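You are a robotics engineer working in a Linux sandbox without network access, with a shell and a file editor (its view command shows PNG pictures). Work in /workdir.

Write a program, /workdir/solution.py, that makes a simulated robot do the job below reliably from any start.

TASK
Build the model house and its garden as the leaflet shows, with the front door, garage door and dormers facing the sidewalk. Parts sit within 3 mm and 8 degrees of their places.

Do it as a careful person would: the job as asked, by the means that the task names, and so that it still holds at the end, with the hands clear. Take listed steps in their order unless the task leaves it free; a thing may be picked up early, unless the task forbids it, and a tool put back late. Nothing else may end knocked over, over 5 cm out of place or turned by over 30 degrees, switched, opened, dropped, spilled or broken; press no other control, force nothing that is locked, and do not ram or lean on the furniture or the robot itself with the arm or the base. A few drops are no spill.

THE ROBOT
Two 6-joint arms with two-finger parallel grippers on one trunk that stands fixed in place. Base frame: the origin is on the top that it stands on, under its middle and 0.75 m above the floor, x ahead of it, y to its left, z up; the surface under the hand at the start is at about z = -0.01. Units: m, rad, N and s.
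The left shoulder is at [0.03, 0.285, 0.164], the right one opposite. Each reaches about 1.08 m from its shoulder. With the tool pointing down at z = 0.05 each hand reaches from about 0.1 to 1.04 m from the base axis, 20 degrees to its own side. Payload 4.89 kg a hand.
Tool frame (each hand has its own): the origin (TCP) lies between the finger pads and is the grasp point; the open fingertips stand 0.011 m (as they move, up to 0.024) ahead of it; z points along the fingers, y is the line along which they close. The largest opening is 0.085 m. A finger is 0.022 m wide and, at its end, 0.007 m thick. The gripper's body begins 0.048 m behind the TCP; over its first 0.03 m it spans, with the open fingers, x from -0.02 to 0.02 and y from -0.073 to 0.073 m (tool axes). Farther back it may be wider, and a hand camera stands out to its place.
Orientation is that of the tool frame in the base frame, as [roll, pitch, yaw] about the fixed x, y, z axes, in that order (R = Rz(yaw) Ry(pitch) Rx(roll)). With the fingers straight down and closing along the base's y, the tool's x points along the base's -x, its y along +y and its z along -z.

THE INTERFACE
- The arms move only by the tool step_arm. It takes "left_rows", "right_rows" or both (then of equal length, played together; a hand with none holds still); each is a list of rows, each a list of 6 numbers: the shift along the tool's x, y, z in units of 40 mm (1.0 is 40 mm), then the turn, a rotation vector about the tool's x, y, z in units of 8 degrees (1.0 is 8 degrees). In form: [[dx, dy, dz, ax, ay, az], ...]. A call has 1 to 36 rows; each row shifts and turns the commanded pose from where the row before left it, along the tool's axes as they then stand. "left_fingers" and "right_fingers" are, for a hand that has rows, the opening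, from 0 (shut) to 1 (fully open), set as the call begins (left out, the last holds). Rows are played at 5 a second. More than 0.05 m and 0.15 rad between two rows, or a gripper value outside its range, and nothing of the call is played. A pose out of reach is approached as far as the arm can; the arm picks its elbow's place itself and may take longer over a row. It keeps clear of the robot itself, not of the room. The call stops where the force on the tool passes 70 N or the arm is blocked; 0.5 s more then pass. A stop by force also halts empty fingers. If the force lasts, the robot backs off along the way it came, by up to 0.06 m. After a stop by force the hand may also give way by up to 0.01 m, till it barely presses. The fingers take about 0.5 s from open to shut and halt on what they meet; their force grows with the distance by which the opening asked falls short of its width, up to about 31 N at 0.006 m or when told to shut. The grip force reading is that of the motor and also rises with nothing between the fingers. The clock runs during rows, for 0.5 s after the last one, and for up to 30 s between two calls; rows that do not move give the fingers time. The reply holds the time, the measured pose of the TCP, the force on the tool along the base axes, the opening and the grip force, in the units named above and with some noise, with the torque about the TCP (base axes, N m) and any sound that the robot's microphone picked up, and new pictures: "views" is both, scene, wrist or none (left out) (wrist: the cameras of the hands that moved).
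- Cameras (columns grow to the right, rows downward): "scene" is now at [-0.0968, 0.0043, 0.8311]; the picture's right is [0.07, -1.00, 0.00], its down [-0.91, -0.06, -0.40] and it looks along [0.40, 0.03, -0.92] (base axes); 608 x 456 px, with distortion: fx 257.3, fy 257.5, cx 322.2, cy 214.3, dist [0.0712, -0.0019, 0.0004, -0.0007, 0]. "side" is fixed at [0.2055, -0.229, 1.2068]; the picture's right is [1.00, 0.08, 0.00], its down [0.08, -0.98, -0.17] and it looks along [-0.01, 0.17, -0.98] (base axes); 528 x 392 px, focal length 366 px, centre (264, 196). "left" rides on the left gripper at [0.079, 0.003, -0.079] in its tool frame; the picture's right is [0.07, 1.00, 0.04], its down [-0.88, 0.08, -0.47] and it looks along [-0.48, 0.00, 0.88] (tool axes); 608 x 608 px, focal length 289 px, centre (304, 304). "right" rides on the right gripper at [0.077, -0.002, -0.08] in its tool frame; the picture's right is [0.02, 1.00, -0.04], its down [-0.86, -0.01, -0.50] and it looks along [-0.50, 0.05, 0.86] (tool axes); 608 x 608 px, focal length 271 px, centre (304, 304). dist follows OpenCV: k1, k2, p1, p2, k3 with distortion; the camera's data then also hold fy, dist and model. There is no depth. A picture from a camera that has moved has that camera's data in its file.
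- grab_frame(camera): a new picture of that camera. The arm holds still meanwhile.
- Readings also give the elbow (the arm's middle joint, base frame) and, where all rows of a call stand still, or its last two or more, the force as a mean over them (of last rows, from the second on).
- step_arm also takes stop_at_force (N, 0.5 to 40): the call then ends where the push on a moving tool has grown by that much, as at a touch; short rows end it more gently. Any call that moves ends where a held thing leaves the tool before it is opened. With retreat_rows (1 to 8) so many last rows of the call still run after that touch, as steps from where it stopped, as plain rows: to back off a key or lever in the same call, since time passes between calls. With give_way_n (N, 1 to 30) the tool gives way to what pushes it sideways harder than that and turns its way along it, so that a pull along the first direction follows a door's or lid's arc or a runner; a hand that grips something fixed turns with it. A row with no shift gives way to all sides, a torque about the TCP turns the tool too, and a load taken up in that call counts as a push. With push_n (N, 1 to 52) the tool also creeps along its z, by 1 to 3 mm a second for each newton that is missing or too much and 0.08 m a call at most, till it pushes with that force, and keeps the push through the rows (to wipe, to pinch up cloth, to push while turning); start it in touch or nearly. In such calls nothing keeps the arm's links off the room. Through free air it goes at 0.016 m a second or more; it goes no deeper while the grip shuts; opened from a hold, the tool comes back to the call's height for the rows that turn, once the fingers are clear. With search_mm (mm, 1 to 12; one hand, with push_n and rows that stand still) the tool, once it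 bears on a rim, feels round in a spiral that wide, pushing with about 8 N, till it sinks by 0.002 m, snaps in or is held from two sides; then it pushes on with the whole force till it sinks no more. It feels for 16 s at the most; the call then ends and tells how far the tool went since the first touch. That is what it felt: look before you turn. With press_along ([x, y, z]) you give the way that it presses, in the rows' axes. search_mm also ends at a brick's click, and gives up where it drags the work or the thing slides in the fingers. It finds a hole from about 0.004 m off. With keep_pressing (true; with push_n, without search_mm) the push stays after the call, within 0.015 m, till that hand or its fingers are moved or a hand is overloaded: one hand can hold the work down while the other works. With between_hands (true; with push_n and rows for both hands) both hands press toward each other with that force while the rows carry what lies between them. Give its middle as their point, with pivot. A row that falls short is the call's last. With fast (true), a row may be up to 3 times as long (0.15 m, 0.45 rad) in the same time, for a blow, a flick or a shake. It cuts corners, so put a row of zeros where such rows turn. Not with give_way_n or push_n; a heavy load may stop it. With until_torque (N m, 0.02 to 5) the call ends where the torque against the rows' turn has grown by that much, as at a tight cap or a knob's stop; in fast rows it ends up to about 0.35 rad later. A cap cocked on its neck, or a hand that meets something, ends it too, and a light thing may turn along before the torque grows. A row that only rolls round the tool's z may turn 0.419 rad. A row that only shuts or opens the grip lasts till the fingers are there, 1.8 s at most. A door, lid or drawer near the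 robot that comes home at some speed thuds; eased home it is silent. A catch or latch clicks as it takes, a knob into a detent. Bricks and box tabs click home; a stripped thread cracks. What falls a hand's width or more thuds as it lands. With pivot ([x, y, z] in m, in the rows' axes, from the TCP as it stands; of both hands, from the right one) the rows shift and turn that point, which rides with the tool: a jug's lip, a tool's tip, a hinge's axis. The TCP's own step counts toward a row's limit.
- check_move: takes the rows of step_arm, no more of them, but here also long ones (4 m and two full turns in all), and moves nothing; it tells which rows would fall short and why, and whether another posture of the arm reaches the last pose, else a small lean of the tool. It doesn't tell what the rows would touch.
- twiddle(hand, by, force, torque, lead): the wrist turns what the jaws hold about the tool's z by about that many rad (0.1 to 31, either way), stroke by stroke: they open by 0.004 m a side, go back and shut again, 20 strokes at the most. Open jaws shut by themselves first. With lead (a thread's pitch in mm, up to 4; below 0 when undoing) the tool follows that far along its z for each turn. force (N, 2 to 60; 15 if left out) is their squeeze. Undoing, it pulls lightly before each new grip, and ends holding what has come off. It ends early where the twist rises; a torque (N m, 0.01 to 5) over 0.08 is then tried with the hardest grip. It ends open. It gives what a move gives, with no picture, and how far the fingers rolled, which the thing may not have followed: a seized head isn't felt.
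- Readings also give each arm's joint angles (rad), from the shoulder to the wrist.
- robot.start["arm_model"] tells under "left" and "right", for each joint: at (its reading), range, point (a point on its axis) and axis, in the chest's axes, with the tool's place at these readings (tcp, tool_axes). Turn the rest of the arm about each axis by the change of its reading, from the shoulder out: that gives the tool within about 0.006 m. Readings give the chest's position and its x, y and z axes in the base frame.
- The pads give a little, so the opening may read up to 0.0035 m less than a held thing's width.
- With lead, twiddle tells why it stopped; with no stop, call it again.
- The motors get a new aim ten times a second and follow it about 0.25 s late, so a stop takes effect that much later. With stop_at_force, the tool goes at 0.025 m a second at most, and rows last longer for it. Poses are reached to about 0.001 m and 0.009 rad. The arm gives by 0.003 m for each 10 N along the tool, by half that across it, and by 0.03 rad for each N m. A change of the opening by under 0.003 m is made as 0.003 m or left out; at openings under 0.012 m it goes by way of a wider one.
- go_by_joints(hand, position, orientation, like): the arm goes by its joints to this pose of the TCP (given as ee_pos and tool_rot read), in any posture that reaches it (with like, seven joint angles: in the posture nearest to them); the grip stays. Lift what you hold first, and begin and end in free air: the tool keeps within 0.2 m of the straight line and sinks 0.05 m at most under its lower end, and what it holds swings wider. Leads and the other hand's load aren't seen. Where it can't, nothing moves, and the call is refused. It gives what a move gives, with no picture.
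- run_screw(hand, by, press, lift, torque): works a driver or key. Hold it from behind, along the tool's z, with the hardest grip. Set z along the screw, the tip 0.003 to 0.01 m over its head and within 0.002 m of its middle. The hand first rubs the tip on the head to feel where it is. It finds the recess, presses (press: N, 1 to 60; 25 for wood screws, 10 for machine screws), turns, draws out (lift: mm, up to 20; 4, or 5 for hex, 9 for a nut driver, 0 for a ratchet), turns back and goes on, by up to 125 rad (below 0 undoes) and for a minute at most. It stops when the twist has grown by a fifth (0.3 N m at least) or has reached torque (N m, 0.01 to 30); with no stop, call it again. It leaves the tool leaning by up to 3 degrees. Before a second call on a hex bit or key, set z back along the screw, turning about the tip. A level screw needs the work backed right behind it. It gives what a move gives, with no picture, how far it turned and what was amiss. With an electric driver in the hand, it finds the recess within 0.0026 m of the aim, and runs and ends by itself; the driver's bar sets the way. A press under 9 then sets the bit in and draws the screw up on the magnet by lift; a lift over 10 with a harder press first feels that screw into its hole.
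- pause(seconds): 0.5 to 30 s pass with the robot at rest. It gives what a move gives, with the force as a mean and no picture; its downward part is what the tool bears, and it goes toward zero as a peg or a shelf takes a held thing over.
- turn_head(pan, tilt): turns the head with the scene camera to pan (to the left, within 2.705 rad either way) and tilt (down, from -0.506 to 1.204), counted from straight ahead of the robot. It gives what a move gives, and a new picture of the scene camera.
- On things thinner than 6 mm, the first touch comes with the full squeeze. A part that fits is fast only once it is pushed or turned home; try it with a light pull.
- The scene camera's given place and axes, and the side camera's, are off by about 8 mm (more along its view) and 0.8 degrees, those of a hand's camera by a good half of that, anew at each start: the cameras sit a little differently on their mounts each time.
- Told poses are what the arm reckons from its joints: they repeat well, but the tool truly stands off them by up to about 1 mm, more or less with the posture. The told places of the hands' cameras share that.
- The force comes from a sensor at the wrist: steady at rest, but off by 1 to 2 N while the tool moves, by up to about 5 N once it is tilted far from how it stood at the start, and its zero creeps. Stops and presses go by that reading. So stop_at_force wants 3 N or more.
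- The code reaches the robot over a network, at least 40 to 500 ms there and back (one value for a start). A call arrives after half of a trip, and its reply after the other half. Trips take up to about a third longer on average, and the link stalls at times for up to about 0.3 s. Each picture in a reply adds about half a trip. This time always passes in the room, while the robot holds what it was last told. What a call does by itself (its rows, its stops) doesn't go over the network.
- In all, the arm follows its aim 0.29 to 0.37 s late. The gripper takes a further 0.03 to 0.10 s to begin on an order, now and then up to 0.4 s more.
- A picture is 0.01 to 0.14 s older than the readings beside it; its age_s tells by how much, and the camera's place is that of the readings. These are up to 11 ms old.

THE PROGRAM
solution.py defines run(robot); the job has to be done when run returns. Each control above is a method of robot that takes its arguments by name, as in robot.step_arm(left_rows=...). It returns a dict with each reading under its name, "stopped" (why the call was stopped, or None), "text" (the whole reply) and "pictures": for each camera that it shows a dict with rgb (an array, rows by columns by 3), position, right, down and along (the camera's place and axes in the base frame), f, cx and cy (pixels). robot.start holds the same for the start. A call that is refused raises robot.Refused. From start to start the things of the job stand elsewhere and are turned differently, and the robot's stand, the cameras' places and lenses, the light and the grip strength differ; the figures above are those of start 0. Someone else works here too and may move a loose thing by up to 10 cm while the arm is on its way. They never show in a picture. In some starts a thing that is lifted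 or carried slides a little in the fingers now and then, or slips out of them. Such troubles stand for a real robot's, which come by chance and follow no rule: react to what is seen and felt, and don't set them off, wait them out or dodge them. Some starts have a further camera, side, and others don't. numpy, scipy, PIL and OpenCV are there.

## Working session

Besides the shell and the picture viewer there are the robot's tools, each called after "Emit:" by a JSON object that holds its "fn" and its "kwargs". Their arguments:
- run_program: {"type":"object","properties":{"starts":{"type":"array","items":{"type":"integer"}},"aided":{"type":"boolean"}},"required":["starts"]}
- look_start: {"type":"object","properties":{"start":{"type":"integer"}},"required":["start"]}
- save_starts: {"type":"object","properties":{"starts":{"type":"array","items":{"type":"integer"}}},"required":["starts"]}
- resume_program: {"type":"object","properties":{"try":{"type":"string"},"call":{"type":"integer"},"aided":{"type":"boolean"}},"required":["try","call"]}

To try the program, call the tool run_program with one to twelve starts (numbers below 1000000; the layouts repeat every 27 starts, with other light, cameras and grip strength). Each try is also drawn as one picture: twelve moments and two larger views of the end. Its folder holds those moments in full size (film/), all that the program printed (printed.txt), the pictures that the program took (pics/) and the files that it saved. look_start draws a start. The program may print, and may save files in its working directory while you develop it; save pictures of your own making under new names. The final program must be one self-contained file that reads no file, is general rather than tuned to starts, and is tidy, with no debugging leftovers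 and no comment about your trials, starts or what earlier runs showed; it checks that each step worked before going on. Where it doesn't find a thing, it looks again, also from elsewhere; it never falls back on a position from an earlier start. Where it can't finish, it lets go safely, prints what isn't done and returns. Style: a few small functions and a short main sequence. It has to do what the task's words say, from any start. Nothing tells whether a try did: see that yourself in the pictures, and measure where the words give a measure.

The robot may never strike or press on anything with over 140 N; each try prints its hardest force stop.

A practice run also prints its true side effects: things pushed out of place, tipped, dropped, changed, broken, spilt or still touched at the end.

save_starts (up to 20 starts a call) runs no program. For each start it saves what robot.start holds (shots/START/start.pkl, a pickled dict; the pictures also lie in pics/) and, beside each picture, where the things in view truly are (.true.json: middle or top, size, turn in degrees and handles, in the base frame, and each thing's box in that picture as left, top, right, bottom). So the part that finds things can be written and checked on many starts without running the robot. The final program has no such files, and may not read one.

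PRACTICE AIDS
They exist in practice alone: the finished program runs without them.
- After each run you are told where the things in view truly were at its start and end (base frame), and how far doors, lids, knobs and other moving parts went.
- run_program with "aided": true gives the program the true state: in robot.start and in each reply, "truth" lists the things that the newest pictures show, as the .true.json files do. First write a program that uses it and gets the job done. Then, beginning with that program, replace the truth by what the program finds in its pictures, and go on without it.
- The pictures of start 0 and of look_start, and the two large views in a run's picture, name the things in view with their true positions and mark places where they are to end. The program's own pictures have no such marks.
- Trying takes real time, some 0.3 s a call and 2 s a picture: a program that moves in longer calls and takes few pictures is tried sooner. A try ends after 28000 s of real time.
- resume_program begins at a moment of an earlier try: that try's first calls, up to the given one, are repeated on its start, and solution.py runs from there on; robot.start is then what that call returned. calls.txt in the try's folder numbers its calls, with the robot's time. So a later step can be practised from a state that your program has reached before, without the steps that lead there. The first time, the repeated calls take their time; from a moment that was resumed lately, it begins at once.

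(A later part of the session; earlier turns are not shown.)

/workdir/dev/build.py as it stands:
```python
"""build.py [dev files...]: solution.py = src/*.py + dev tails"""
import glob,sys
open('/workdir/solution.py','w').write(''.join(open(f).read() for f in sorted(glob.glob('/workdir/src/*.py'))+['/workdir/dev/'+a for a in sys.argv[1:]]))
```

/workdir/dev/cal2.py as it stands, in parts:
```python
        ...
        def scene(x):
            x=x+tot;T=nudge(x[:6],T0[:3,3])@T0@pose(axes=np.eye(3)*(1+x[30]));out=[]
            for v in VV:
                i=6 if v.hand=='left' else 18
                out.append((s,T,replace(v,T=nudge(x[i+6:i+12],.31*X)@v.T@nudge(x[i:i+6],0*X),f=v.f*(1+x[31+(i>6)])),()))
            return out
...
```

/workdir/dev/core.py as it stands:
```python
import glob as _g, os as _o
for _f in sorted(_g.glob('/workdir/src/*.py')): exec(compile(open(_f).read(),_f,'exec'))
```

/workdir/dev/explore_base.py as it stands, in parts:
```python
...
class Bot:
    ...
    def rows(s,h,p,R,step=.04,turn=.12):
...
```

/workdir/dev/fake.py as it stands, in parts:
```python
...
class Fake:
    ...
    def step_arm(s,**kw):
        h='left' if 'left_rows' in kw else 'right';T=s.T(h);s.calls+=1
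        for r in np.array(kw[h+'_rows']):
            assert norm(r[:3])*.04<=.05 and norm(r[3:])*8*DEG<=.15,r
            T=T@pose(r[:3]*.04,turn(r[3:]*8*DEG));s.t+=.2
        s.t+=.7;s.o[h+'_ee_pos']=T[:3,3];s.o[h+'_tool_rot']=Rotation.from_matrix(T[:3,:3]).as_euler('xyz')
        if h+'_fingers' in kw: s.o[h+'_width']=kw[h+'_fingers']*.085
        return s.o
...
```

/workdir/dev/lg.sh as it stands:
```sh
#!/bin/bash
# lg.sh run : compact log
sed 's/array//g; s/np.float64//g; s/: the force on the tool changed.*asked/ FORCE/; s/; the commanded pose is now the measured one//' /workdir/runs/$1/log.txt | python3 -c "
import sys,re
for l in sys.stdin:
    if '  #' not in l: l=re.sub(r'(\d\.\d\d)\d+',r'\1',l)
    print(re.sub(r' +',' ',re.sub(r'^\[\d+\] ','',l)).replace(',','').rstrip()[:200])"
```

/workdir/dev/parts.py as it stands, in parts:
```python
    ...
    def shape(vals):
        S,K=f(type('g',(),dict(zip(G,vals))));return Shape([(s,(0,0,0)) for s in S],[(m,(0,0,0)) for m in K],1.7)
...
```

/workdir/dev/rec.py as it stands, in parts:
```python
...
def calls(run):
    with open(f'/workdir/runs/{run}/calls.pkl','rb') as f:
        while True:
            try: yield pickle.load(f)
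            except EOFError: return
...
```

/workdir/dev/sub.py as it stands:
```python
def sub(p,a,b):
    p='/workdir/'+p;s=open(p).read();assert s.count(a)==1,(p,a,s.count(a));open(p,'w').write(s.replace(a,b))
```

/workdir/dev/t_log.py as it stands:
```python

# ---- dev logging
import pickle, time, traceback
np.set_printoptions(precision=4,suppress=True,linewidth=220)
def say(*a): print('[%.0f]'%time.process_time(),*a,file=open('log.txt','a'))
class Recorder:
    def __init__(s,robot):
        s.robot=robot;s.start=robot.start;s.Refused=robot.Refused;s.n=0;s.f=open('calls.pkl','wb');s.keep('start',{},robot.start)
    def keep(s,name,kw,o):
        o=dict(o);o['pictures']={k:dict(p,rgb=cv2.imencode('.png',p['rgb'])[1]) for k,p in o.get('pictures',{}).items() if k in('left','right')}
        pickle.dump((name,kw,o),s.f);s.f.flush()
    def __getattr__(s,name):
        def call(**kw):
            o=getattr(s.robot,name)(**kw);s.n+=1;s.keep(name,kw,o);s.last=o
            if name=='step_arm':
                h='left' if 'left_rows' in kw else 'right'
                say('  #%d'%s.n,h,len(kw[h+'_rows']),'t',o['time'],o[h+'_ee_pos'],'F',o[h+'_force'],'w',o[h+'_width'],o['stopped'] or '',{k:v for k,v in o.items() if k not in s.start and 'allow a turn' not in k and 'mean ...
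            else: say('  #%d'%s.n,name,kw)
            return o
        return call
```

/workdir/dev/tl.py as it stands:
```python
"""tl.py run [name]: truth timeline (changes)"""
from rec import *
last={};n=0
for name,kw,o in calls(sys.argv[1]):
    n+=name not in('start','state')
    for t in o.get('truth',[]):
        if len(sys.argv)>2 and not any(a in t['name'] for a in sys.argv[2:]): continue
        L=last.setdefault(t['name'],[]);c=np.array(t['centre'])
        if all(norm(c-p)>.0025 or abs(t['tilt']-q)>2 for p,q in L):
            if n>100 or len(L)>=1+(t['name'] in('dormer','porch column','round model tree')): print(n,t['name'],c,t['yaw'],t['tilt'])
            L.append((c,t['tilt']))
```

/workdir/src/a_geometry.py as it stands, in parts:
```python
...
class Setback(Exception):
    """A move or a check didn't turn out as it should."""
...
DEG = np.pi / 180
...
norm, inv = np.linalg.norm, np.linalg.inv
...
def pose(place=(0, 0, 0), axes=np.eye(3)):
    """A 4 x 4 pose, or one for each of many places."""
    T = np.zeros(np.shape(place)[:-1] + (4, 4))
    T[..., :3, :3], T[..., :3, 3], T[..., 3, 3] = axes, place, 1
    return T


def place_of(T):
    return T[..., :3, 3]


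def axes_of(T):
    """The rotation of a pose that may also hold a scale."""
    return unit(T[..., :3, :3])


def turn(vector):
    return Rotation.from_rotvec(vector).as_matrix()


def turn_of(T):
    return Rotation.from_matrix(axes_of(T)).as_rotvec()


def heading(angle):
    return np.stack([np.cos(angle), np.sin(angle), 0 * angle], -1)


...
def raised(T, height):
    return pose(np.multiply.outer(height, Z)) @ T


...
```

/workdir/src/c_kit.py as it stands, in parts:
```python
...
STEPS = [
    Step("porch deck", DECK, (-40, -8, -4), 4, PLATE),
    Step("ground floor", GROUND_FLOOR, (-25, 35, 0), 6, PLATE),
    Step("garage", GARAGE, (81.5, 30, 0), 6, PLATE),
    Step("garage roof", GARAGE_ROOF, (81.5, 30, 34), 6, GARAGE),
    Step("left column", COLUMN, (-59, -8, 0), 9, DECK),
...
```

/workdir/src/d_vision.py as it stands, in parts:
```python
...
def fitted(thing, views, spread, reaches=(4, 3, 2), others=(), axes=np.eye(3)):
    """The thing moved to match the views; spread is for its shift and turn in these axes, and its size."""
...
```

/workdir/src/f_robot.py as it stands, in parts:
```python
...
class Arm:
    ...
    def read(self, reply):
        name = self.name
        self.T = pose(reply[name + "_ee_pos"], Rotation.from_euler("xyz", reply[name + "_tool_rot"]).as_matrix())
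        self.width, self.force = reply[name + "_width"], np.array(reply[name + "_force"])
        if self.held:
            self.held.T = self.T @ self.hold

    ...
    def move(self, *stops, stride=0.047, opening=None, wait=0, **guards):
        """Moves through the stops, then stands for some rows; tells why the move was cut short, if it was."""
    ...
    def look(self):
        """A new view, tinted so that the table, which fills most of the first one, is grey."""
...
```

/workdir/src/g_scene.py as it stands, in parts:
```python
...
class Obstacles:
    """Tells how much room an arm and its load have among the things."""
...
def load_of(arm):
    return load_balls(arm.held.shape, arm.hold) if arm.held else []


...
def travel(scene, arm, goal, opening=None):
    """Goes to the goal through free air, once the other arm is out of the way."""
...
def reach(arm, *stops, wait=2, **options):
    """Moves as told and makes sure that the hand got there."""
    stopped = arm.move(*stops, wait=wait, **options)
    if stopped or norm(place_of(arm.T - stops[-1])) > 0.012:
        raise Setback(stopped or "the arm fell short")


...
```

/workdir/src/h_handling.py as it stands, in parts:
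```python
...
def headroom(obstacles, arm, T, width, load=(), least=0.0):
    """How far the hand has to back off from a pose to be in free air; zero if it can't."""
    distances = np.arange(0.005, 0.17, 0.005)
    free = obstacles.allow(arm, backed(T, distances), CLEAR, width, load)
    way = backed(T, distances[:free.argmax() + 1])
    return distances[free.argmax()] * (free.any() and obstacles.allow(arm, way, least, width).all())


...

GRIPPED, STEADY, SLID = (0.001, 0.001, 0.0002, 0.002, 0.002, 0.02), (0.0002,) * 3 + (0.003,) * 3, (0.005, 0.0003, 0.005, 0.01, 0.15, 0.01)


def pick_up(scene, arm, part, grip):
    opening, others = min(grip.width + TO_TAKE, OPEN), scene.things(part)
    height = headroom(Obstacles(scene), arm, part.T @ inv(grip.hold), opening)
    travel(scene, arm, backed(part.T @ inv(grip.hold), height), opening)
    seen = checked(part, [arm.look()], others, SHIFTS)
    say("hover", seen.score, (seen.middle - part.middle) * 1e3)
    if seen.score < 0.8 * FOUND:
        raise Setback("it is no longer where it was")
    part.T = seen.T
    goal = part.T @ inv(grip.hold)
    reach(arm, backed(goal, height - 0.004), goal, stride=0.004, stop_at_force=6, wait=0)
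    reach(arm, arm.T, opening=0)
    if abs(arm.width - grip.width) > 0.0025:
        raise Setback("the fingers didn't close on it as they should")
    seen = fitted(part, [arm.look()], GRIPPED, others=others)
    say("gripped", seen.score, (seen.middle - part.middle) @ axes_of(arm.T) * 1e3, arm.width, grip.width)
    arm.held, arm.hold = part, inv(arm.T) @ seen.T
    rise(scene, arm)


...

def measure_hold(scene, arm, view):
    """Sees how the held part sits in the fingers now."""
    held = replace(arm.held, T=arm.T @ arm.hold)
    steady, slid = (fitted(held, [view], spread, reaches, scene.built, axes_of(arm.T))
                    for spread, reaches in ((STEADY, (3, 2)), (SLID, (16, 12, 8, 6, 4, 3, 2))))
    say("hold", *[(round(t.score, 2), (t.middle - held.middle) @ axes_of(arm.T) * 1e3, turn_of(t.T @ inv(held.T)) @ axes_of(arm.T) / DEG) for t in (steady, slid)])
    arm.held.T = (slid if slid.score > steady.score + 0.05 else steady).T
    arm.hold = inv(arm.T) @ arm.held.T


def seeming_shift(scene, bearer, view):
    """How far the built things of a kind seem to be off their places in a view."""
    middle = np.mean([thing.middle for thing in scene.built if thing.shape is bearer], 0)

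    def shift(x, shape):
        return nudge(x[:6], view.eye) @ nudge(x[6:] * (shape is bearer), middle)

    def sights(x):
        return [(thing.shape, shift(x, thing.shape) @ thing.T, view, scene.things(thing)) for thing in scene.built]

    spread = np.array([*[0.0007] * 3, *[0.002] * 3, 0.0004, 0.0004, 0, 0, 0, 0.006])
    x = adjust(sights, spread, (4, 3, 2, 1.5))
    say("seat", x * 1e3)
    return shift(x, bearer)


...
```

View /workdir/view/a.png

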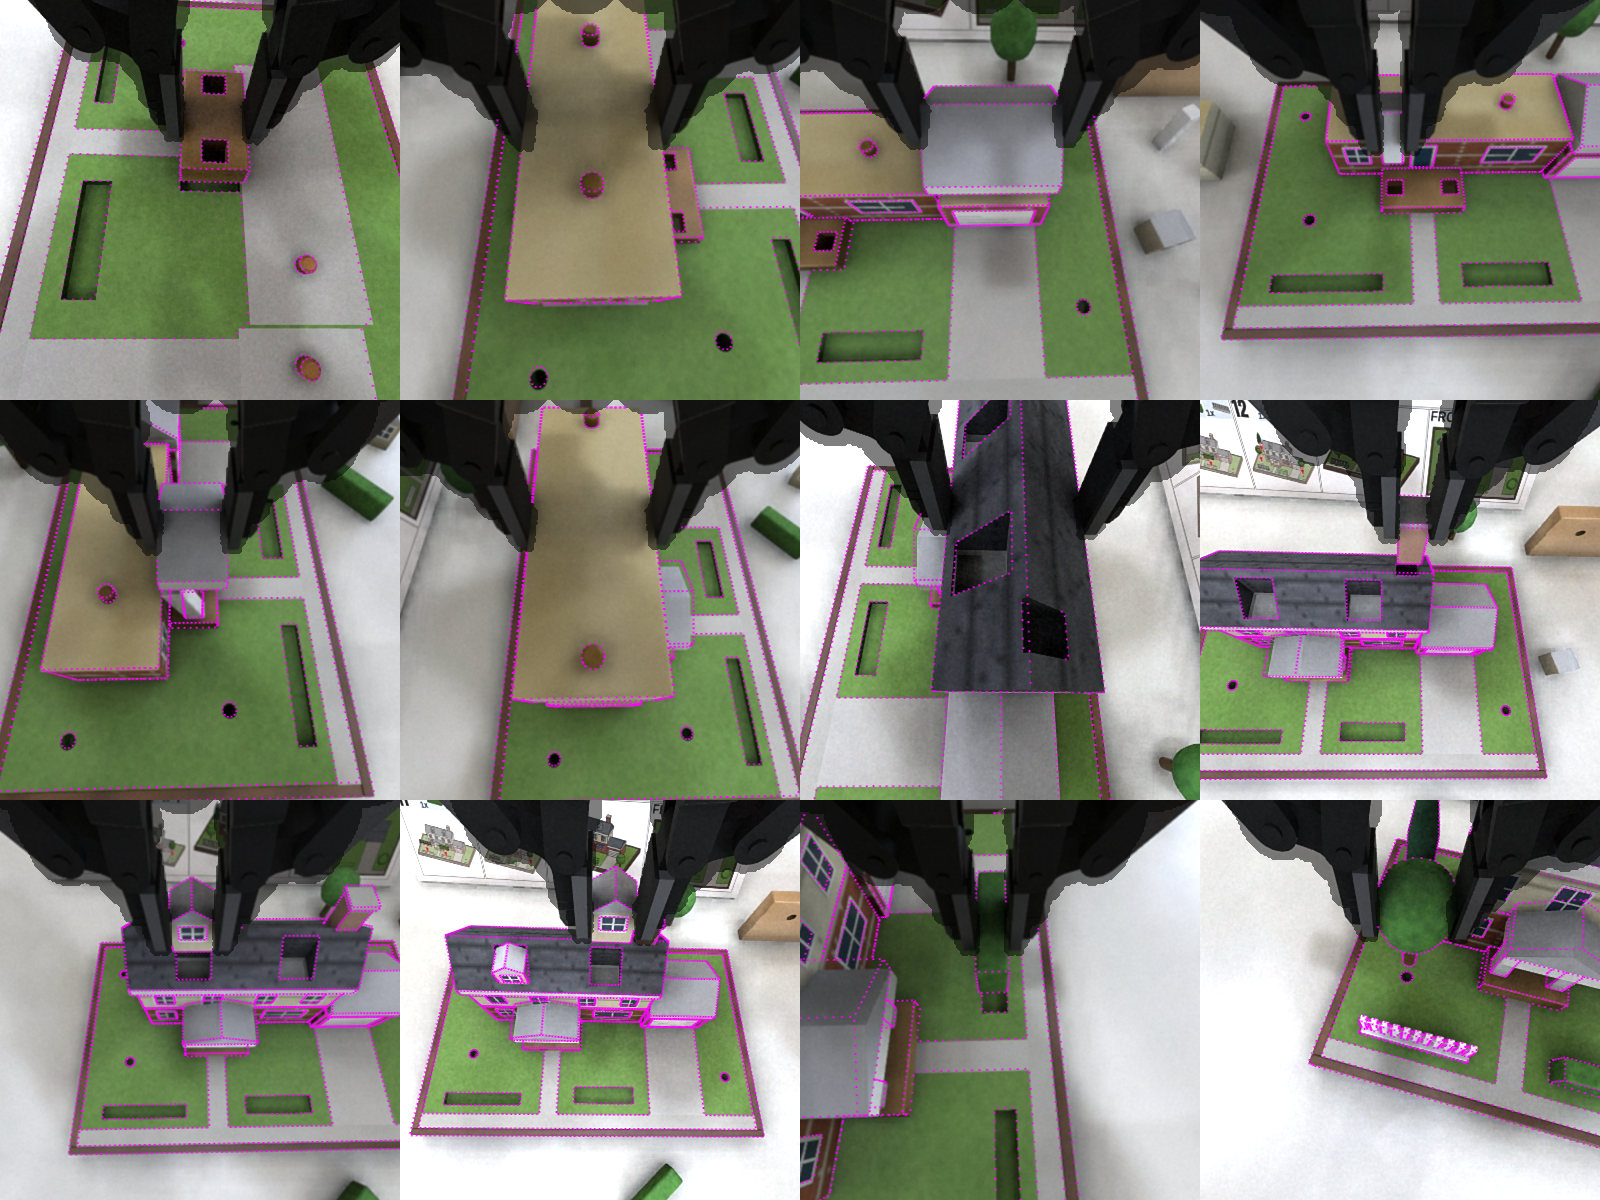

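```bash
cd /workdir/dev; paste /tmp/t8 /tmp/t26 | expand -t 56; for r in 5 8 26; do ./lg.sh 009_start$r | grep '^hold\|=====' | awk '/=====/{n=$2" "$3;f=1} /hold/{if(f)print n,$0;f=0}' | tr -d '()[]' | awk '{n=NF; printf "%-14s %s %s | %5s %5s %6s\n",$1" "$2,$(n-13),$(n-6),$(n-5),$(n-3),$(n-1)}' > /tmp/h$r; done; paste /tmp/h5 /tmp/h8 /tmp/h26
```

```text
porch deck left 3.54 off [0.05 0.18 3.60                porch deck left 0.31 off [-0.37 -0.40 0.33 
porch deck left 3.32 off [ 0.03 -0.27 3.38              ground floor left 0.08 off [0.27 0.63 0.08
porch deck left 3.99 off [ 0.84 -0.10 4.06              garage left 1.15 off [ 0.01 -0.11 1.23
porch deck left 0.36 off [-0.43 -0.40 0.36              garage roof left -0.17 off [ 0.29 -0.32 -0.18
ground floor left -0.12 off [ 0.01 0.27 -0.12           left column left 4.02 off [0.64 0.01 4.30
garage left 0.3 off [0.38 0.28 0.30                     left column left 4.18 off [0.30 0.02 4.48
garage roof left 0.24 off [0.47 0.27 0.24               left column left 5.22 off [-0.52 -0.15 5.59
left column left -2.43 off [-0.16 -0.08 -2.47           left column left -3.88 off [ 0.51 0.13 -4.15
right column left -2.21 off [-0.85 -0.34 -2.25          right column left -3.26 off [ 0.47 -0.36 -3.49 
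porch roof left 0.63 off [ 0.01 -0.39 0.64              porch roof left 0.82 off [-0.54 -0.23 0.87
upper floor left 0.37 off [-0.19 -0.37 0.37             upper floor left -0.32 off [-0.18 0.45 -0.34 
main roof left 0.09 off [-0.18 0.53 0.09                main roof left -0.32 off [-0.00 -0.10 -0.34
chimney left 10.69 off [ 0.48 -0.04 10.88               chimney left 23.09 off [ 0.70 0.08 24.73
left dormer left -0.96 off [-1.20 -0.31 -0.97           chimney left 5.64 off [-0.43 0.01 6.04 
right dormer left -2.17 off [-0.58 0.23 -2.20           left dormer left 25.09 off [-0.16 0.21 26.88
                                                        left dormer left 24.45 off [-0.79 -0.51 26.19
                                                        right dormer left -2.38 off [-0.69 -0.93 -2.54
                                                        hedge left 15.44 off [-0.95 -0.28 16.53
                                                        hedge left 15.73 off [-0.24 0.81 16.85
                                                        hedge left 15.23 off [-0.10 -0.65 16.31
                                                        hedge left 15.63 off [ 0.68 0.54 16.74
porch deck     0.52 0.53 | -0.71  1.15  -0.09	porch deck     0.45 0.46 | -0.23  0.35  -0.58	porch deck     0.79 0.8 | -0.29  0.53  -0.57
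ground floor   0.61 0.62 | -0.01 -0.32  -0.10	ground floor   0.48 0.93 | -1.35  3.69  -2.73	ground floor   0.69 0.69 |  0.16 -0.14   0.02
garage hold    0.8 0.81 | -0.49  0.46  -0.29	garage hold    0.56 0.55 | -0.13  0.25  -0.83	garage hold    0.45 0.45 |  0.03 -0.01  -0.51
garage roof    0.82 0.81 | -0.08  0.03   0.21	garage roof    0.89 0.89 |  0.08 -0.16   0.08	garage roof    0.91 0.93 |  0.68 -0.75   0.13
left column    0.62 0.74 | -3.04  3.36   1.70	left column    0.79 0.79 | -1.32  1.55   0.50	left column    0.62 0.76 | -0.90  2.37   0.72
right column   0.72 0.81 | -2.52  2.64   1.88	right column   0.82 0.83 | -0.87  0.89   0.05	right column   0.76 0.8 | -1.72  2.09   1.90
porch roof     0.57 0.57 |  0.25 -0.27  -0.03	porch roof     0.3 0.81 |  0.64  2.70   1.02	porch roof     0.87 0.87 | -0.13 -0.07   0.04
upper floor    0.72 0.72 |  0.00 -0.05   0.14	upper floor    0.88 0.88 |  0.02 -0.48  -0.01	upper floor    0.9 0.9 |  0.01 -0.29   0.02
main roof      0.84 0.84 | -0.10  0.21   0.02	main roof      0.49 0.76 | -0.13  2.94  -0.01	main roof      0.84 0.84 | -0.10 -0.18   0.21
chimney hold   0.65 0.66 |  -0.8  1.27   0.61	chimney hold   0.72 0.73 |  0.28 -0.46   0.01	chimney hold   0.6 0.58 |  2.63 -3.45  -1.29
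left dormer    0.56 0.56 | -0.49  0.49   0.02	left dormer    0.54 0.61 |  0.10 -0.71   2.26	left dormer    0.59 0.6 | -0.14  0.12  -0.17
right dormer   0.66 0.65 | -0.31  0.25  -0.37	right dormer   0.68 0.67 | -0.22  0.17  -0.49	right dormer   0.61 0.62 |  0.36 -0.59  -0.21
hedge hold     0.42 0.48 | -1.03  1.10   0.50		hedge hold     0.53 0.53 | -0.29  1.07  -2.78
fence hold     0.75 0.74 | -0.27  0.30  -0.21		
cypress hold   0.51 0.55 |  0.89 -0.96  -2.51		
left round     0.53 0.53 | -0.07 -0.09  -0.61		
right round    0.57 0.56 | -0.14  0.09  -0.46		
```

```bash
cd /workdir/dev; python3 tl.py 009_start5 column 'porch roof' | awk '$1>185' | tr '\n' ';' | sed 's/porch //g'; python3 - <<'E'
from sub import sub
s=open('../src/h_handling.py').read()
a=s.index('def measure_hold');b=s.index('def seeming_shift')
s=s[:a]+'''def measure_hold(scene, arm, view):
    """Sees whether the held part has slid in the fingers, and how it sits there now."""
    held, across = replace(arm.held, T=arm.T @ arm.hold), arm.T[:3, 1]
    steady = fitted(held, [view], STEADY, (3, 2), scene.built)
    slid = fitted(held, [view], (*SLID, 0.6 / held.shape.radius), (16, 12, 8, 6, 4, 3, 2), scene.built,
                  np.c_[np.cross(across, Z), across, Z])
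    slid.T = pose(slid.middle, axes_of(slid.T) * scene.scale) @ pose(-held.shape.middle)
    say("hold", *[(round(t.score, 2), (t.middle - held.middle) @ axes_of(arm.T) * 1e3, turn_of(t.T @ inv(held.T)) @ axes_of(arm.T) / DEG) for t in (steady, slid)])
    arm.held.T = (slid if slid.score > 1.25 * steady.score else steady).T
    arm.hold = inv(arm.T) @ arm.held.T


'''+s[b:]
s=s.replace('''GRIPPED, STEADY, SLID = (0.001, 0.001, 0.0002, 0.002, 0.002, 0.02), (0.0002,) * 3 + (0.003,) * 3, (0.005, 0.0003, 0.005, 0.01, 0.15, 0.01)
''','''SQUEEZE = 0.002
GRIPPED = (0.001, 0.001, 0.0002, 0.002, 0.002, 0.02)
STEADY = (0.0001, 0.0001, 0.0002, 0.003, 0.003, 0.003)
SLID = (0.0005, 0.0005, 0.004, 0.01, 0.05, 0.01)
''')
s=s.replace('''    reach(arm, arm.T, opening=0)
    if abs(arm.width - grip.width) > 0.0025:''','''    reach(arm, arm.T, opening=grip.width - SQUEEZE)
    if not -0.0015 < arm.width - grip.width < 0.0025:''')
open('../src/h_handling.py','w').write(s)
E
cat > t_search.py <<'E'
def put_in(scene, arm, step, seat):
    goal, rim = seat @ inv(arm.hold), step.depth * scene.scale
    top = headroom(Obstacles(scene, arm.held), arm, goal, arm.width, load_of(arm), -1)
    travel(scene, arm, raised(goal, top))
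    chance=np.random.default_rng(int(scene.scale*1e8)+STEPS.index(step))
    for size in (.001,.002,0,0,0):
        reach(arm, raised(goal, top - 0.005), stride=0.003, stop_at_force=6)
        view = arm.look()
        measure_hold(scene, arm, view)
        goal = seeming_shift(scene, step.bearer, view) @ seat @ inv(arm.hold)
        off=size*heading(chance.uniform(0,7));aim=pose(off)@goal
        height = place_of(arm.T - goal)[2]
        if not arm.move(raised(aim, height), raised(aim, rim + 0.002), stride=0.003, stop_at_force=5):
            arm.move(raised(aim, -0.004), stride=0.001, stop_at_force=5)
        left = place_of(arm.T - goal)[2]
        say("TOUCH", step.name, off[:2]*1e3, "off", place_of(arm.T - goal) * 1e3, arm.force,arm.robot.last[arm.name+'_grip_force'])
        if left>.0012:
            t=arm.robot.last['time']
            arm.move(arm.T,push_n=8,search_mm=3,press_along=list(-arm.T[2,:3])) if 0 else arm.read(arm.robot.step_arm(**{arm.name+'_rows':[[0]*6]*3},push_n=8,search_mm=3,press_along=(-arm.T[2,:3]).tolist()))
            left = place_of(arm.T - goal)[2]
            say("SEARCH", step.name, place_of(arm.T - goal) * 1e3, arm.force,round(arm.robot.last['time']-t),arm.robot.last['text'].split('\n')[-1])
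        if size==0 and left<.002: return 0
        arm.move(raised(arm.T,top-left),stride=.003)
    raise Setback("it doesn't go in")
E
sed -i "s/^            print(step.name.*//" t_depth.py; python3 build.py t_log.py t_search.py t_depth.py
```

```text
190 column [ 0.388 -0.335  0.038] -66.0 0;191 column [ 0.308 -0.091  0.09 ] -92.0 0;192 column [ 0.309 -0.091  0.084] -92.0 0;194 column [ 0.306 -0.091  0.049] -92.0 2;195 column [ 0.307 -0.091  0.045] -92.0 2;200 column [ 0.308 -0.091  0.036] -91.0 0;212 roof [0.485 0.389 0.027] -169.0 0;213 roof [ 0.307 -0.072  0.09 ] 89.0 0;214 roof [ 0.309 -0.073  0.082] 89.0 0;216 roof [ 0.309 -0.072  0.074] 89.0 0;217 roof [ 0.31  -0.072  0.068] 89.0 0;217 column [ 0.314 -0.054  0.038] 89.0 20;218 roof [ 0.309 -0.073  0.061] 89.0 0;218 column [ 0.309 -0.053  0.036] 89.0 0;
```

Emit:
{"fn": "run_program", "kwargs": {"starts": [5,8,26], "aided": true}}

```text
start 5: the program ran to its end; ended at 1354 s after 431 calls; force stops 0; side effects: dormer is still touched; picture: runs/010_start5/film.png
truly, at the start (base frame, m): brick ground floor middle [0.51, 0.233, 0.021], turned -93.0 degrees; upper floor middle [0.361, 0.161, 0.017], turned -90.0 degrees; main roof middle [0.103, 0.242, 0.016], turned -50.0 degrees; dormer middle [0.118, -0.239, 0.014], turned 145.0 degrees; dormer middle [0.309, -0.307, 0.014], turned -78.0 degrees; chimney middle [0.353, -0.37, 0.017], turned 172.0 degrees; brick garage middle [0.545, -0.564, 0.018], turned 17.0 degrees; garage roof middle [0.401, 0.299, 0.011], turned 22.0 degrees; porch deck middle [0.559, -0.39, 0.005], turned 61.0 degrees; porch roof middle [0.484, 0.389, 0.008], turned -169.0 degrees; porch column middle [0.388, -0.334, 0.018], turned -67.0 degrees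; porch column middle [0.268, -0.339, 0.018], turned -16.0 degrees; round model tree middle [0.464, -0.214, 0.03], turned 17.0 degrees; round model tree middle [0.592, -0.499, 0.03], turned 20.0 degrees; model cypress middle [0.206, -0.538, 0.041], turned -70.0 degrees; model hedge middle [0.167, -0.164, 0.009], turned -51.0 degrees
truly, at the end (base frame, m): brick ground floor middle [0.352, -0.088, 0.039], turned -91.0 degrees; upper floor middle [0.352, -0.088, 0.075], turned -92.0 degrees; main roof middle [0.352, -0.088, 0.106], turned -92.0 degrees; dormer middle [0.338, -0.054, 0.157], turned 88.0 degrees; dormer middle [0.309, -0.307, 0.014], turned -78.0 degrees; chimney middle [0.354, -0.15, 0.127], turned 178.0 degrees; brick garage middle [0.344, -0.195, 0.036], turned -91.0 degrees; garage roof middle [0.344, -0.196, 0.063], turned 89.0 degrees; porch deck middle [0.306, -0.073, 0.024], turned 89.0 degrees; porch roof middle [0.309, -0.072, 0.05], turned 89.0 degrees; porch column middle [0.297, -0.092, 0.039], turned -91.0 degrees; porch column middle [0.298, -0.054, 0.039], turned 89.0 degrees; round model tree middle [0.464, -0.214, 0.03], turned 17.0 degrees; round model tree middle [0.592, -0.499, 0.03], turned 20.0 degrees; model cypress middle [0.206, -0.538, 0.041], turned -70.0 degrees; model hedge middle [0.167, -0.164, 0.009], turned -51.0 degrees
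FAIL left dormer it doesn't go in

start 8: the program ran to its end; ended at 951 s after 317 calls; force stops 0; side effects: none; picture: runs/010_start8/film.png
truly, at the start (base frame, m): brick ground floor middle [0.209, 0.359, 0.02], turned -100.0 degrees; upper floor middle [0.642, 0.317, 0.016], turned -129.0 degrees; main roof middle [0.324, 0.347, 0.015], turned 97.0 degrees; dormer middle [0.314, -0.173, 0.013], turned -9.0 degrees; dormer middle [0.5, 0.053, 0.013], turned 101.0 degrees; chimney middle [0.264, -0.168, 0.015], turned 122.0 degrees; brick garage middle [0.501, 0.294, 0.017], turned -171.0 degrees; garage roof middle [0.399, 0.466, 0.01], turned 80.0 degrees; porch deck middle [0.275, -0.45, 0.003], turned 60.0 degrees; porch roof middle [0.18, -0.179, 0.007], turned -52.0 degrees; porch column middle [0.356, -0.227, 0.017], turned -167.0 degrees; porch column middle [0.492, -0.102, 0.017], turned 67.0 degrees; round model tree middle [0.34, -0.379, 0.029], turned 22.0 degrees; round model tree middle [0.521, -0.326, 0.029], turned -124.0 degrees; model cypress middle [0.573, -0.352, 0.04], turned -14.0 degrees; model hedge middle [0.454, -0.477, 0.007], turned -80.0 degrees
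truly, at the end (base frame, m): brick ground floor middle [0.384, 0.065, 0.038], turned -99.0 degrees; upper floor middle [0.647, 0.322, 0.016], turned -129.0 degrees; main roof middle [0.324, 0.347, 0.015], turned 97.0 degrees; dormer middle [0.314, -0.173, 0.013], turned -9.0 degrees; dormer middle [0.5, 0.053, 0.013], turned 101.0 degrees; chimney middle [0.264, -0.168, 0.015], turned 122.0 degrees; brick garage middle [0.362, -0.041, 0.035], turned -99.0 degrees; garage roof middle [0.362, -0.041, 0.063], turned 81.0 degrees; porch deck middle [0.342, 0.088, 0.017], turned 81.0 degrees; porch roof middle [0.343, 0.088, 0.061], turned -99.0 degrees; porch column middle [0.339, 0.069, 0.035], turned 171.0 degrees; porch column middle [0.345, 0.107, 0.035], turned 80.0 degrees; round model tree middle [0.34, -0.379, 0.029], turned 22.0 degrees; round model tree middle [0.521, -0.326, 0.029], turned -124.0 degrees; model cypress middle [0.573, -0.352, 0.04], turned -14.0 degrees; model hedge middle [0.454, -0.477, 0.007], turned -80.0 degrees
FAIL upper floor stopped in row 5 (left hand): the held thing left the tool; the commanded pose is now the measured one

start 26: the program ran to its end; ended at 593 s after 197 calls; force stops 0; side effects: model garage is still touched; picture: runs/010_start26/film.png
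truly, at the start (base frame, m): brick ground floor middle [0.031, 0.243, 0.023], turned 139.0 degrees; upper floor middle [0.382, 0.247, 0.019], turned 71.0 degrees; main roof middle [0.272, 0.268, 0.018], turned 82.0 degrees; dormer middle [0.416, -0.331, 0.015], turned -67.0 degrees; dormer middle [0.2, -0.256, 0.015], turned -86.0 degrees; chimney middle [0.374, -0.112, 0.018], turned 29.0 degrees; brick garage middle [0.483, 0.256, 0.02], turned -21.0 degrees; garage roof middle [0.49, 0.404, 0.012], turned 129.0 degrees; porch deck middle [0.375, 0.0, 0.005], turned -86.0 degrees; porch roof middle [0.278, -0.524, 0.009], turned 170.0 degrees; porch column middle [0.09, -0.242, 0.02], turned -58.0 degrees; porch column middle [0.163, -0.268, 0.02], turned -117.0 degrees; round model tree middle [0.244, -0.405, 0.033], turned -170.0 degrees; round model tree middle [0.469, -0.4, 0.033], turned 8.0 degrees; model cypress middle [0.017, -0.196, 0.044], turned 108.0 degrees; model hedge middle [0.268, -0.281, 0.01], turned -92.0 degrees
truly, at the end (base frame, m): brick ground floor middle [0.265, 0.004, 0.042], turned -95.0 degrees; upper floor middle [0.382, 0.247, 0.019], turned 71.0 degrees; main roof middle [0.272, 0.268, 0.018], turned 82.0 degrees; dormer middle [0.416, -0.331, 0.015], turned -67.0 degrees; dormer middle [0.2, -0.256, 0.015], turned -86.0 degrees; chimney middle [0.374, -0.112, 0.018], turned 29.0 degrees; brick garage middle [0.251, -0.108, 0.107], turned -96.0 degrees; garage roof middle [0.49, 0.404, 0.012], turned 129.0 degrees; porch deck middle [0.22, 0.024, 0.02], turned -95.0 degrees; porch roof middle [0.278, -0.524, 0.009], turned 170.0 degrees; porch column middle [0.09, -0.242, 0.02], turned -58.0 degrees; porch column middle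 [0.163, -0.268, 0.02], turned -117.0 degrees; round model tree middle [0.244, -0.405, 0.033], turned -170.0 degrees; round model tree middle [0.469, -0.4, 0.033], turned 8.0 degrees; model cypress middle [0.017, -0.196, 0.044], turned 108.0 degrees; model hedge middle [0.268, -0.281, 0.01], turned -92.0 degrees
FAIL garage it doesn't go in
```

```bash
cd /workdir/dev; python3 - <<'E'
import re
from rec import *
texts={}
for run in('010_start5','010_start8','010_start26'):
    print(run);S=[]
    for n,kw,o in calls(run):
        if 'search_mm' in kw:
            t=re.sub(r'-?\d+\.?\d*','#',o['text'].split('head pan')[1].split('\n',1)[-1]);S.append(texts.setdefault(t,len(texts)))
    for l in open(f'../runs/{run}/log.txt'):
        v=[np.array(x.split(),float) for x in re.findall(r'\[([-\d. ]+)\]',l)[1:]] if 'TOUCH' in l or 'SEARCH' in l else 0
        f=lambda a:','.join('%.1f'%x for x in a)
        if '=====' in l: print('\n'+l.split('===== ')[1].strip().ljust(13),end='')
        if 'TOUCH' in l: print(' | (%s) z%.1f'%(f(v[0]) if v[0].any() else '',v[1][2]),end='')
        if 'SEARCH' in l: print(' >%s T%d'%(f(v[0]),S.pop(0)),end='')
    print()
for t,k in texts.items(): print(k,t)
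E
grep -h 'gripped' ../runs/010_start8/log.txt | cut -c1-100; grep -h TOUCH ../runs/010_start*/log.txt | awk '{printf $NF" "}'
```

```text
010_start5

porch deck    | (-0.9,-0.3) z-0.3 | (1.6,-1.3) z3.8 >-0.7,-1.7,-3.5 T0 | () z1.7 >-0.3,-1.7,1.6 T0
ground floor  | (0.9,0.4) z3.0 >-0.5,0.4,-0.6 T1 | (-1.4,1.4) z4.4 >0.1,1.7,-3.3 T1 | () z5.3 >0.4,1.2,-0.4 T1
garage        | (0.4,-0.9) z5.0 >0.4,0.4,-0.5 T0 | (1.8,0.9) z5.8 >0.5,-0.2,-0.9 T0 | () z-0.6
garage roof   | (0.9,-0.4) z0.1 | (-1.9,-0.6) z6.2 >-0.4,-0.1,-0.6 T1 | () z-0.2
left column   | (1.0,0.1) z9.1 >0.1,0.3,0.4 T1 | (1.7,1.1) z9.0 >0.5,0.0,-0.1 T1 | () z0.2
right column  | (1.0,-0.1) z8.8 >-0.4,-0.3,-0.6 T0 | (1.7,1.1) z8.0 >-0.8,0.6,-1.5 T0 | () z8.5 >0.4,-0.7,0.1 T0
porch roof    | (-0.2,1.0) z-0.5 | (1.7,1.1) z5.1 >-3.6,-0.1,-0.4 T1 | () z-0.7
upper floor   | (1.0,-0.0) z-0.6 | (-1.9,-0.5) z5.5 >-0.1,-1.0,-1.8 T1 | () z-1.3
main roof     | (-0.9,-0.4) z-0.0 | (0.3,2.0) z5.4 >-0.2,0.6,-1.0 T0 | () z-0.4
chimney       | (-0.0,1.0) z17.2 >0.6,-2.2,-4.7 T2 | (1.7,1.0) z14.6 >6.5,1.1,8.8 T0 | () z16.8 >3.4,0.9,11.7 T0 | () z5.3 >-5.4,0.1,-1.2 T2
left dormer   | (-0.9,-0.3) z-0.5 | (-2.0,0.2) z7.8 >-0.4,3.4,2.3 T2 | () z6.6 >-2.1,-1.2,3.3 T2 | () z27.2 >-3.7,1.6,21.6 T1 | () z27.2 >-1.2,0.5,7.3 T1
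010_start8

porch deck    | (0.8,0.7) z3.3 >-0.2,-1.1,-2.8 T1 | (-2.0,0.2) z3.1 >-1.1,-1.0,-2.0 T1 | () z1.0
ground floor  | (-0.9,-0.5) z5.1 >0.7,0.1,-0.4 T0 | (1.7,-1.1) z5.9 >0.6,0.7,-0.5 T0 | () z0.2
garage        | (-0.3,-0.9) z0.1 | (1.9,-0.7) z4.1 >1.4,-2.0,-6.2 T2 | () z37.3 >0.0,-2.3,1.0 T1
garage roof   | (0.2,1.0) z-0.0 | (0.2,2.0) z6.0 >-0.2,1.6,-2.5 T1 | () z0.8
left column   | (-0.2,1.0) z8.5 >0.4,0.6,-0.5 T0 | (1.8,0.9) z8.8 >1.0,-0.2,-0.9 T0 | () z7.2 >0.6,0.1,-0.7 T0
right column  | (0.6,-0.8) z8.2 >0.7,-0.5,-0.3 T0 | (1.9,0.7) z8.8 >-1.1,0.7,-0.5 T0 | () z7.5 >0.3,-1.1,-0.6 T0
porch roof    | (1.0,0.1) z4.4 >-1.1,3.4,-0.7 T2 | (-2.0,0.2) z4.6 >0.4,-2.7,-0.7 T1 | () z-0.6
upper floor  
010_start26

porch deck    | (-1.0,0.2) z-0.5 | (1.1,1.7) z3.8 >0.3,0.2,-1.7 T1 | () z1.2 >-1.3,-0.3,-4.5 T1
ground floor  | (0.5,-0.8) z4.9 >0.8,-0.6,-1.5 T0 | (1.6,-1.2) z5.6 >1.1,-0.6,-0.8 T0 | () z-0.3
garage        | (0.1,-1.0) z-0.2 | (1.3,1.5) z42.0 >1.2,-1.6,17.1 T1 | () z21.8 >-1.1,-4.1,13.9 T1 | () z22.4 >-2.8,3.7,17.3 T1 | () z15.3 >3.2,4.6,8.3 T1
0 stopped in row # (right hand): it sank and bears again, or is held from two sides; the commanded pose is now the measured one
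1 stopped in row # (left hand): it sank and bears again, or is held from two sides; the commanded pose is now the measured one
2 , tilt: [#, #]
[51] gripped 0.3980704122459192 [0.4351 0.023  0.1016] 0.0304 0.0306
[82] gripped 0.8292511473702762 [-0.0298  0.2534  0.0367] 0.0552 0.055
[84] gripped 0.5693574967809868 [ 0.106   0.543  -0.2423] 0.0552 0.055
[86] gripped 0.7204078557633976 [ 0.3663 -0.2289 -0.2253] 0.0611 0.0611
[88] gripped 0.6550137491975255 [-0.0558  0.0327 -0.0001] 0.0111 0.0108
[89] gripped 0.7381290546912358 [0.5457 0.1659 0.0292] 0.0111 0.0108
[91] gripped 0.6238488284219921 [-0.0742  0.0812 -0.0694] 0.0304 0.0306
[93] gripped 0.7214154248722151 [ 0.0123 -0.5511 -0.1306] 0.0552 0.055
17.7 17.1 16.8 17.2 17.1 17.4 17.3 17.5 19.7 19.3 21.2 18.6 18.5 16.5 19.0 19.2 16.6 18.5 18.9 18.5 18.3 18.4 18.2 18.9 19.1 19.0 16.5 16.3 16.4 18.4 18.4 18.0 19.6 18.9 17.1 17.1 16.9 17.4 19.4 18.3 18.6 18.7 18.9 19.1 18.8 19.1 19.3 16.7 17.2 17.2 21.0 20.6 21.9 17.7 17.2 16.9 17.4 17.9 16.9 19.6 19.5 18.7 17.6 17.2 17.5 17.2 17.4 17.0 
```

```bash
cd /workdir/dev; cat > q.py <<'E'
from rec import *
np.set_printoptions(precision=1)
M=lambda o,h:pose(o[h+'_ee_pos'],Rotation.from_euler('xyz',o[h+'_tool_rot']).as_matrix())
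C={};k=0;out=[]
for n,kw,o in calls(sys.argv[1]):
    if n=='start': C={h:M(o,h) for h in('left','right')}
    if n=='state': out.append(kw['step'])
    if n not in('state','start'): k+=1
    if n=='step_arm':
        h='left' if 'left_rows' in kw else 'right';T=M(o,h);rows=np.array(kw[h+'_rows']);C0=C[h]
        st=o['stopped'];m=int(st.split('row ')[1].split()[0]) if st else len(rows)
        for r in rows[:m]: C[h]=C[h]@pose(r[:3]*.04,turn(r[3:]*8*DEG))
        if out: out.append('%d %s n%d %s d %s err %s rot %s'%(k,h[0],m,'G' if 'stop_at_force' in kw else ' ',place_of(C[h]-C0)*1e3,place_of(T-C[h])*1e3,turn_of(T@inv(C[h]))*1e3)+(' STOP' if st else ''))
        if st and 'line' in st: C[h][2,3]=T[2,3]
        elif st: C[h]=T
import re
print('\n'.join(re.sub(' +',' ',l) for l in out[int(sys.argv[2]):int(sys.argv[3])]))
E
python3 q.py 009_start8 0 62
```

```text
porch deck
104 r n36 d [ 220.5 -903.4 182. ] err [-1.2 0.7 -1.1] rot [ 5.1 -5.8 1.5]
105 r n26 d [-669.4 -46.7 -0.1] err [-1.1 0.3 -0.8] rot [4.7 2.6 0.8]
106 l n36 d [987.3 -64.9 16.8] err [0.5 0.4 1.2] rot [ 4. -0.7 0.3]
107 l n36 d [ -398. -1105.1 -314.7] err [0.7 0.3 0.4] rot [-0.1 -3.3 -5.7]
108 l n3 d [-3.5 -6.4 -8.3] err [ 0.4 0.6 -0.2] rot [-0.9 -2. -3.3]
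110 l n11 G d [ -3.1 -2.6 -17.3] err [ 0.7 -0. -0.4] rot [-0.4 -3.9 -2.6]
111 l n5 d [-0. 0. 0.] err [ 0.6 -0. 0.2] rot [-1. -1. -2.6]
113 l n4 d [ 0. 0. 20.] err [0.3 0.2 0.1] rot [-0.4 -3.9 -2.6]
114 l n29 d [ 65.9 537.9 18.5] err [0.6 0.6 0.7] rot [-1.6 -2. -0.8]
115 l n6 G d [ 1.1 -0.5 -5.6] err [1.1 0.2 0.5] rot [-2.9 -0.1 1.1]
117 l n10 G d [ -0.2 0.4 -12. ] err [0.7 0.7 1.1] rot [-2.2 1. 2.6]
118 l n10 G d [ 0.1 -0.3 -8.6] err [0.9 0.4 5.3] rot [-2.3 1.3 3.2] STOP
119 l n12 d [-0. -0. 5.] err [0.7 0.4 0.3] rot [-2.3 1.3 3.2]
121 l n6 G d [ 0.3 -0. -1.5] err [ 0.3 0.7 -0.4] rot [-1.9 2.2 4.6]
122 l n8 G d [ 0. 0. -6.9] err [0.4 0.4 3.2] rot [-2.2 2.5 5.1] STOP
123 l n12 d [-0. -0. 5.] err [ 0. 0.5 -0.1] rot [-2.2 2.5 5.1]
125 l n6 G d [ 0.4 0. -0.8] err [1. 0.4 0.4] rot [-2.1 3.6 6.5]
126 l n8 G d [-0.3 0.1 -7. ] err [1.2 0.4 3.5] rot [-4.4 4.3 7. ] STOP
127 l n12 d [-0. -0. 5.] err [ 1. 0.6 -0.5] rot [-2.4 4. 7. ]
129 l n6 G d [-0.4 -0.1 -1.4] err [ 1.3 0.6 -0.2] rot [-3.8 -0.8 1.4]
130 l n12 G d [ -0.2 0. -10.7] err [0.7 0.1 3.4] rot [-4.7 -2.7 -1.6] STOP
131 l n5 d [ 0. -0. -0.] err [0.7 0.1 0. ] rot [-4.7 -2.7 -1.6]
132 l n4 d [-0. -0.1 20. ] err [0.9 0.2 0.2] rot [-4.9 -3.6 -1.6]
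133 l n3 d [0. 0. 0.] err [0.9 0.2 0.1] rot [-4.7 -2.7 -1.6]
ground floor
135 l n36 d [-325.3 798.9 295.3] err [-1.5 0.1 0.3] rot [ 0.1 -3. 0.7]
136 l n14 d [-323.8 -159.3 0.4] err [-0.4 -0.8 0.4] rot [-1.3 2.1 3.4]
137 r n36 d [798.2 429.3 0. ] err [-1.4 0.7 -0.8] rot [7. 1.8 0.2]
138 r n31 d [-285.2 639. -284.9] err [-2.5 2. 2.6] rot [ 4.8 2. -0.7]
140 r n13 G d [ -0.1 0.2 -34.5] err [-2.4 2.3 2.6] rot [ 4.8 3.6 -3.8]
141 r n5 d [0. 0. 0.] err [-2.4 2.1 2.8] rot [5. 4.7 1.5]
143 r n4 d [-0.1 0.1 20. ] err [-2.4 2. 2.2] rot [3. 5. 1.5]
144 r n29 d [ 173.3 -293.9 25.7] err [-2.2 1.8 0.7] rot [ 3.8 3.2 -5. ]
145 r n6 G d [ 0.5 0.3 -5.2] err [-2.1 1.2 0.2] rot [ 2.5 1.6 -2.4]
147 r n13 G d [-0.3 0.1 -8.2] err [-2.2 1.9 -0. ] rot [ 3.6 1.1 -0.4]
148 r n14 G d [ 0.1 -0.4 -12.9] err [-2.2 2.1 4.9] rot [ 6.4 -0.6 0.1] STOP
149 r n5 d [ 0. -0. -0.] err [-2.3 2.1 -0.1] rot [ 6.4 -0.6 0.1]
150 r n5 d [ 0. 0.2 35. ] err [-2.2 1.7 0.2] rot [ 6.4 -0.6 0.1]
151 r n3 d [-0. 0. 0.] err [-2.2 1.8 0.1] rot [ 6.4 -0.6 0.1]
garage
153 r n36 d [-173.3 -953.5 265.4] err [-2.2 0.6 -3.5] rot [6.1 2.5 2.4]
154 r n20 d [-515. 179.4 -2.5] err [-1.8 1.1 -1.6] rot [-0.8 1.8 2.2]
155 l n36 d [ 819.8 -212.3 1.5] err [-0.4 0.6 -1.4] rot [ 2.5 2.7 -0.4]
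156 l n19 d [ -11.3 -222.6 -292.3] err [-1.2 0.3 -1.4] rot [2.5 0.7 0.9]
158 l n13 G d [ 2.3 0.8 -34. ] err [-0.9 0.3 -2. ] rot [-2.5 0. -2.5]
159 l n5 d [0. 0. 0.] err [-0.9 0.3 -1.9] rot [-2.5 0. -0.5]
161 l n7 d [-0. 0.1 50. ] err [-1.4 0.2 -1.7] rot [-2.9 2. -2.5]
162 l n22 d [-140.6 -333.7 26.5] err [-0.8 0.5 -1.1] rot [-2.9 4.1 -0.8]
163 l n6 G d [-1.3 0.1 -4.4] err [-0.2 0.4 -0.4] rot [-1. 5.8 0.9]
165 l n21 G d [ -0.2 0.2 -46.6] err [-0.5 0.7 -0.6] rot [-6.8 1.2 1.2]
166 l n13 G d [ 0. -0.3 -11.7] err [-0.1 0.6 3. ] rot [-5.2 2.7 -0.1] STOP
167 l n5 d [ 0. -0. 0.] err [-0.1 0.6 -0. ] rot [-3.3 2.3 -0.1]
168 l n5 d [-0.3 -0.1 35. ] err [-0.4 1. -0.2] rot [-3.3 2.3 -0.1]
169 l n3 d [-0. -0. 0.] err [-0.3 1. -0.3] rot [-3.3 2.3 -0.1]
garage roof
171 l n28 d [ 39.7 506.4 -27.5] err [-0.6 1.5 -1.4] rot [-4.2 0.6 -0.5]
173 l n13 G d [ 0.4 -0.9 -30.8] err [-0.6 1.4 -1.3] rot [-4.9 -1.9 0.5]
174 l n5 d [ 0. 0. -0.] err [-0.7 1.3 -1.1] rot [-3.8 3. 0.5]
176 l n4 d [-0. -0.1 15. ] err [-1. 1.4 -1.4] rot [-3.8 3. 0.5]
177 l n25 d [ -39.4 -507. 60.8] err [-0.1 1. -0. ] rot [-3.8 2.5 0.1]
178 l n6 G d [-0.5 0.5 -4.4] err [-0.4 1.4 0.3] rot [-1.8 1.7 -0.3]
```

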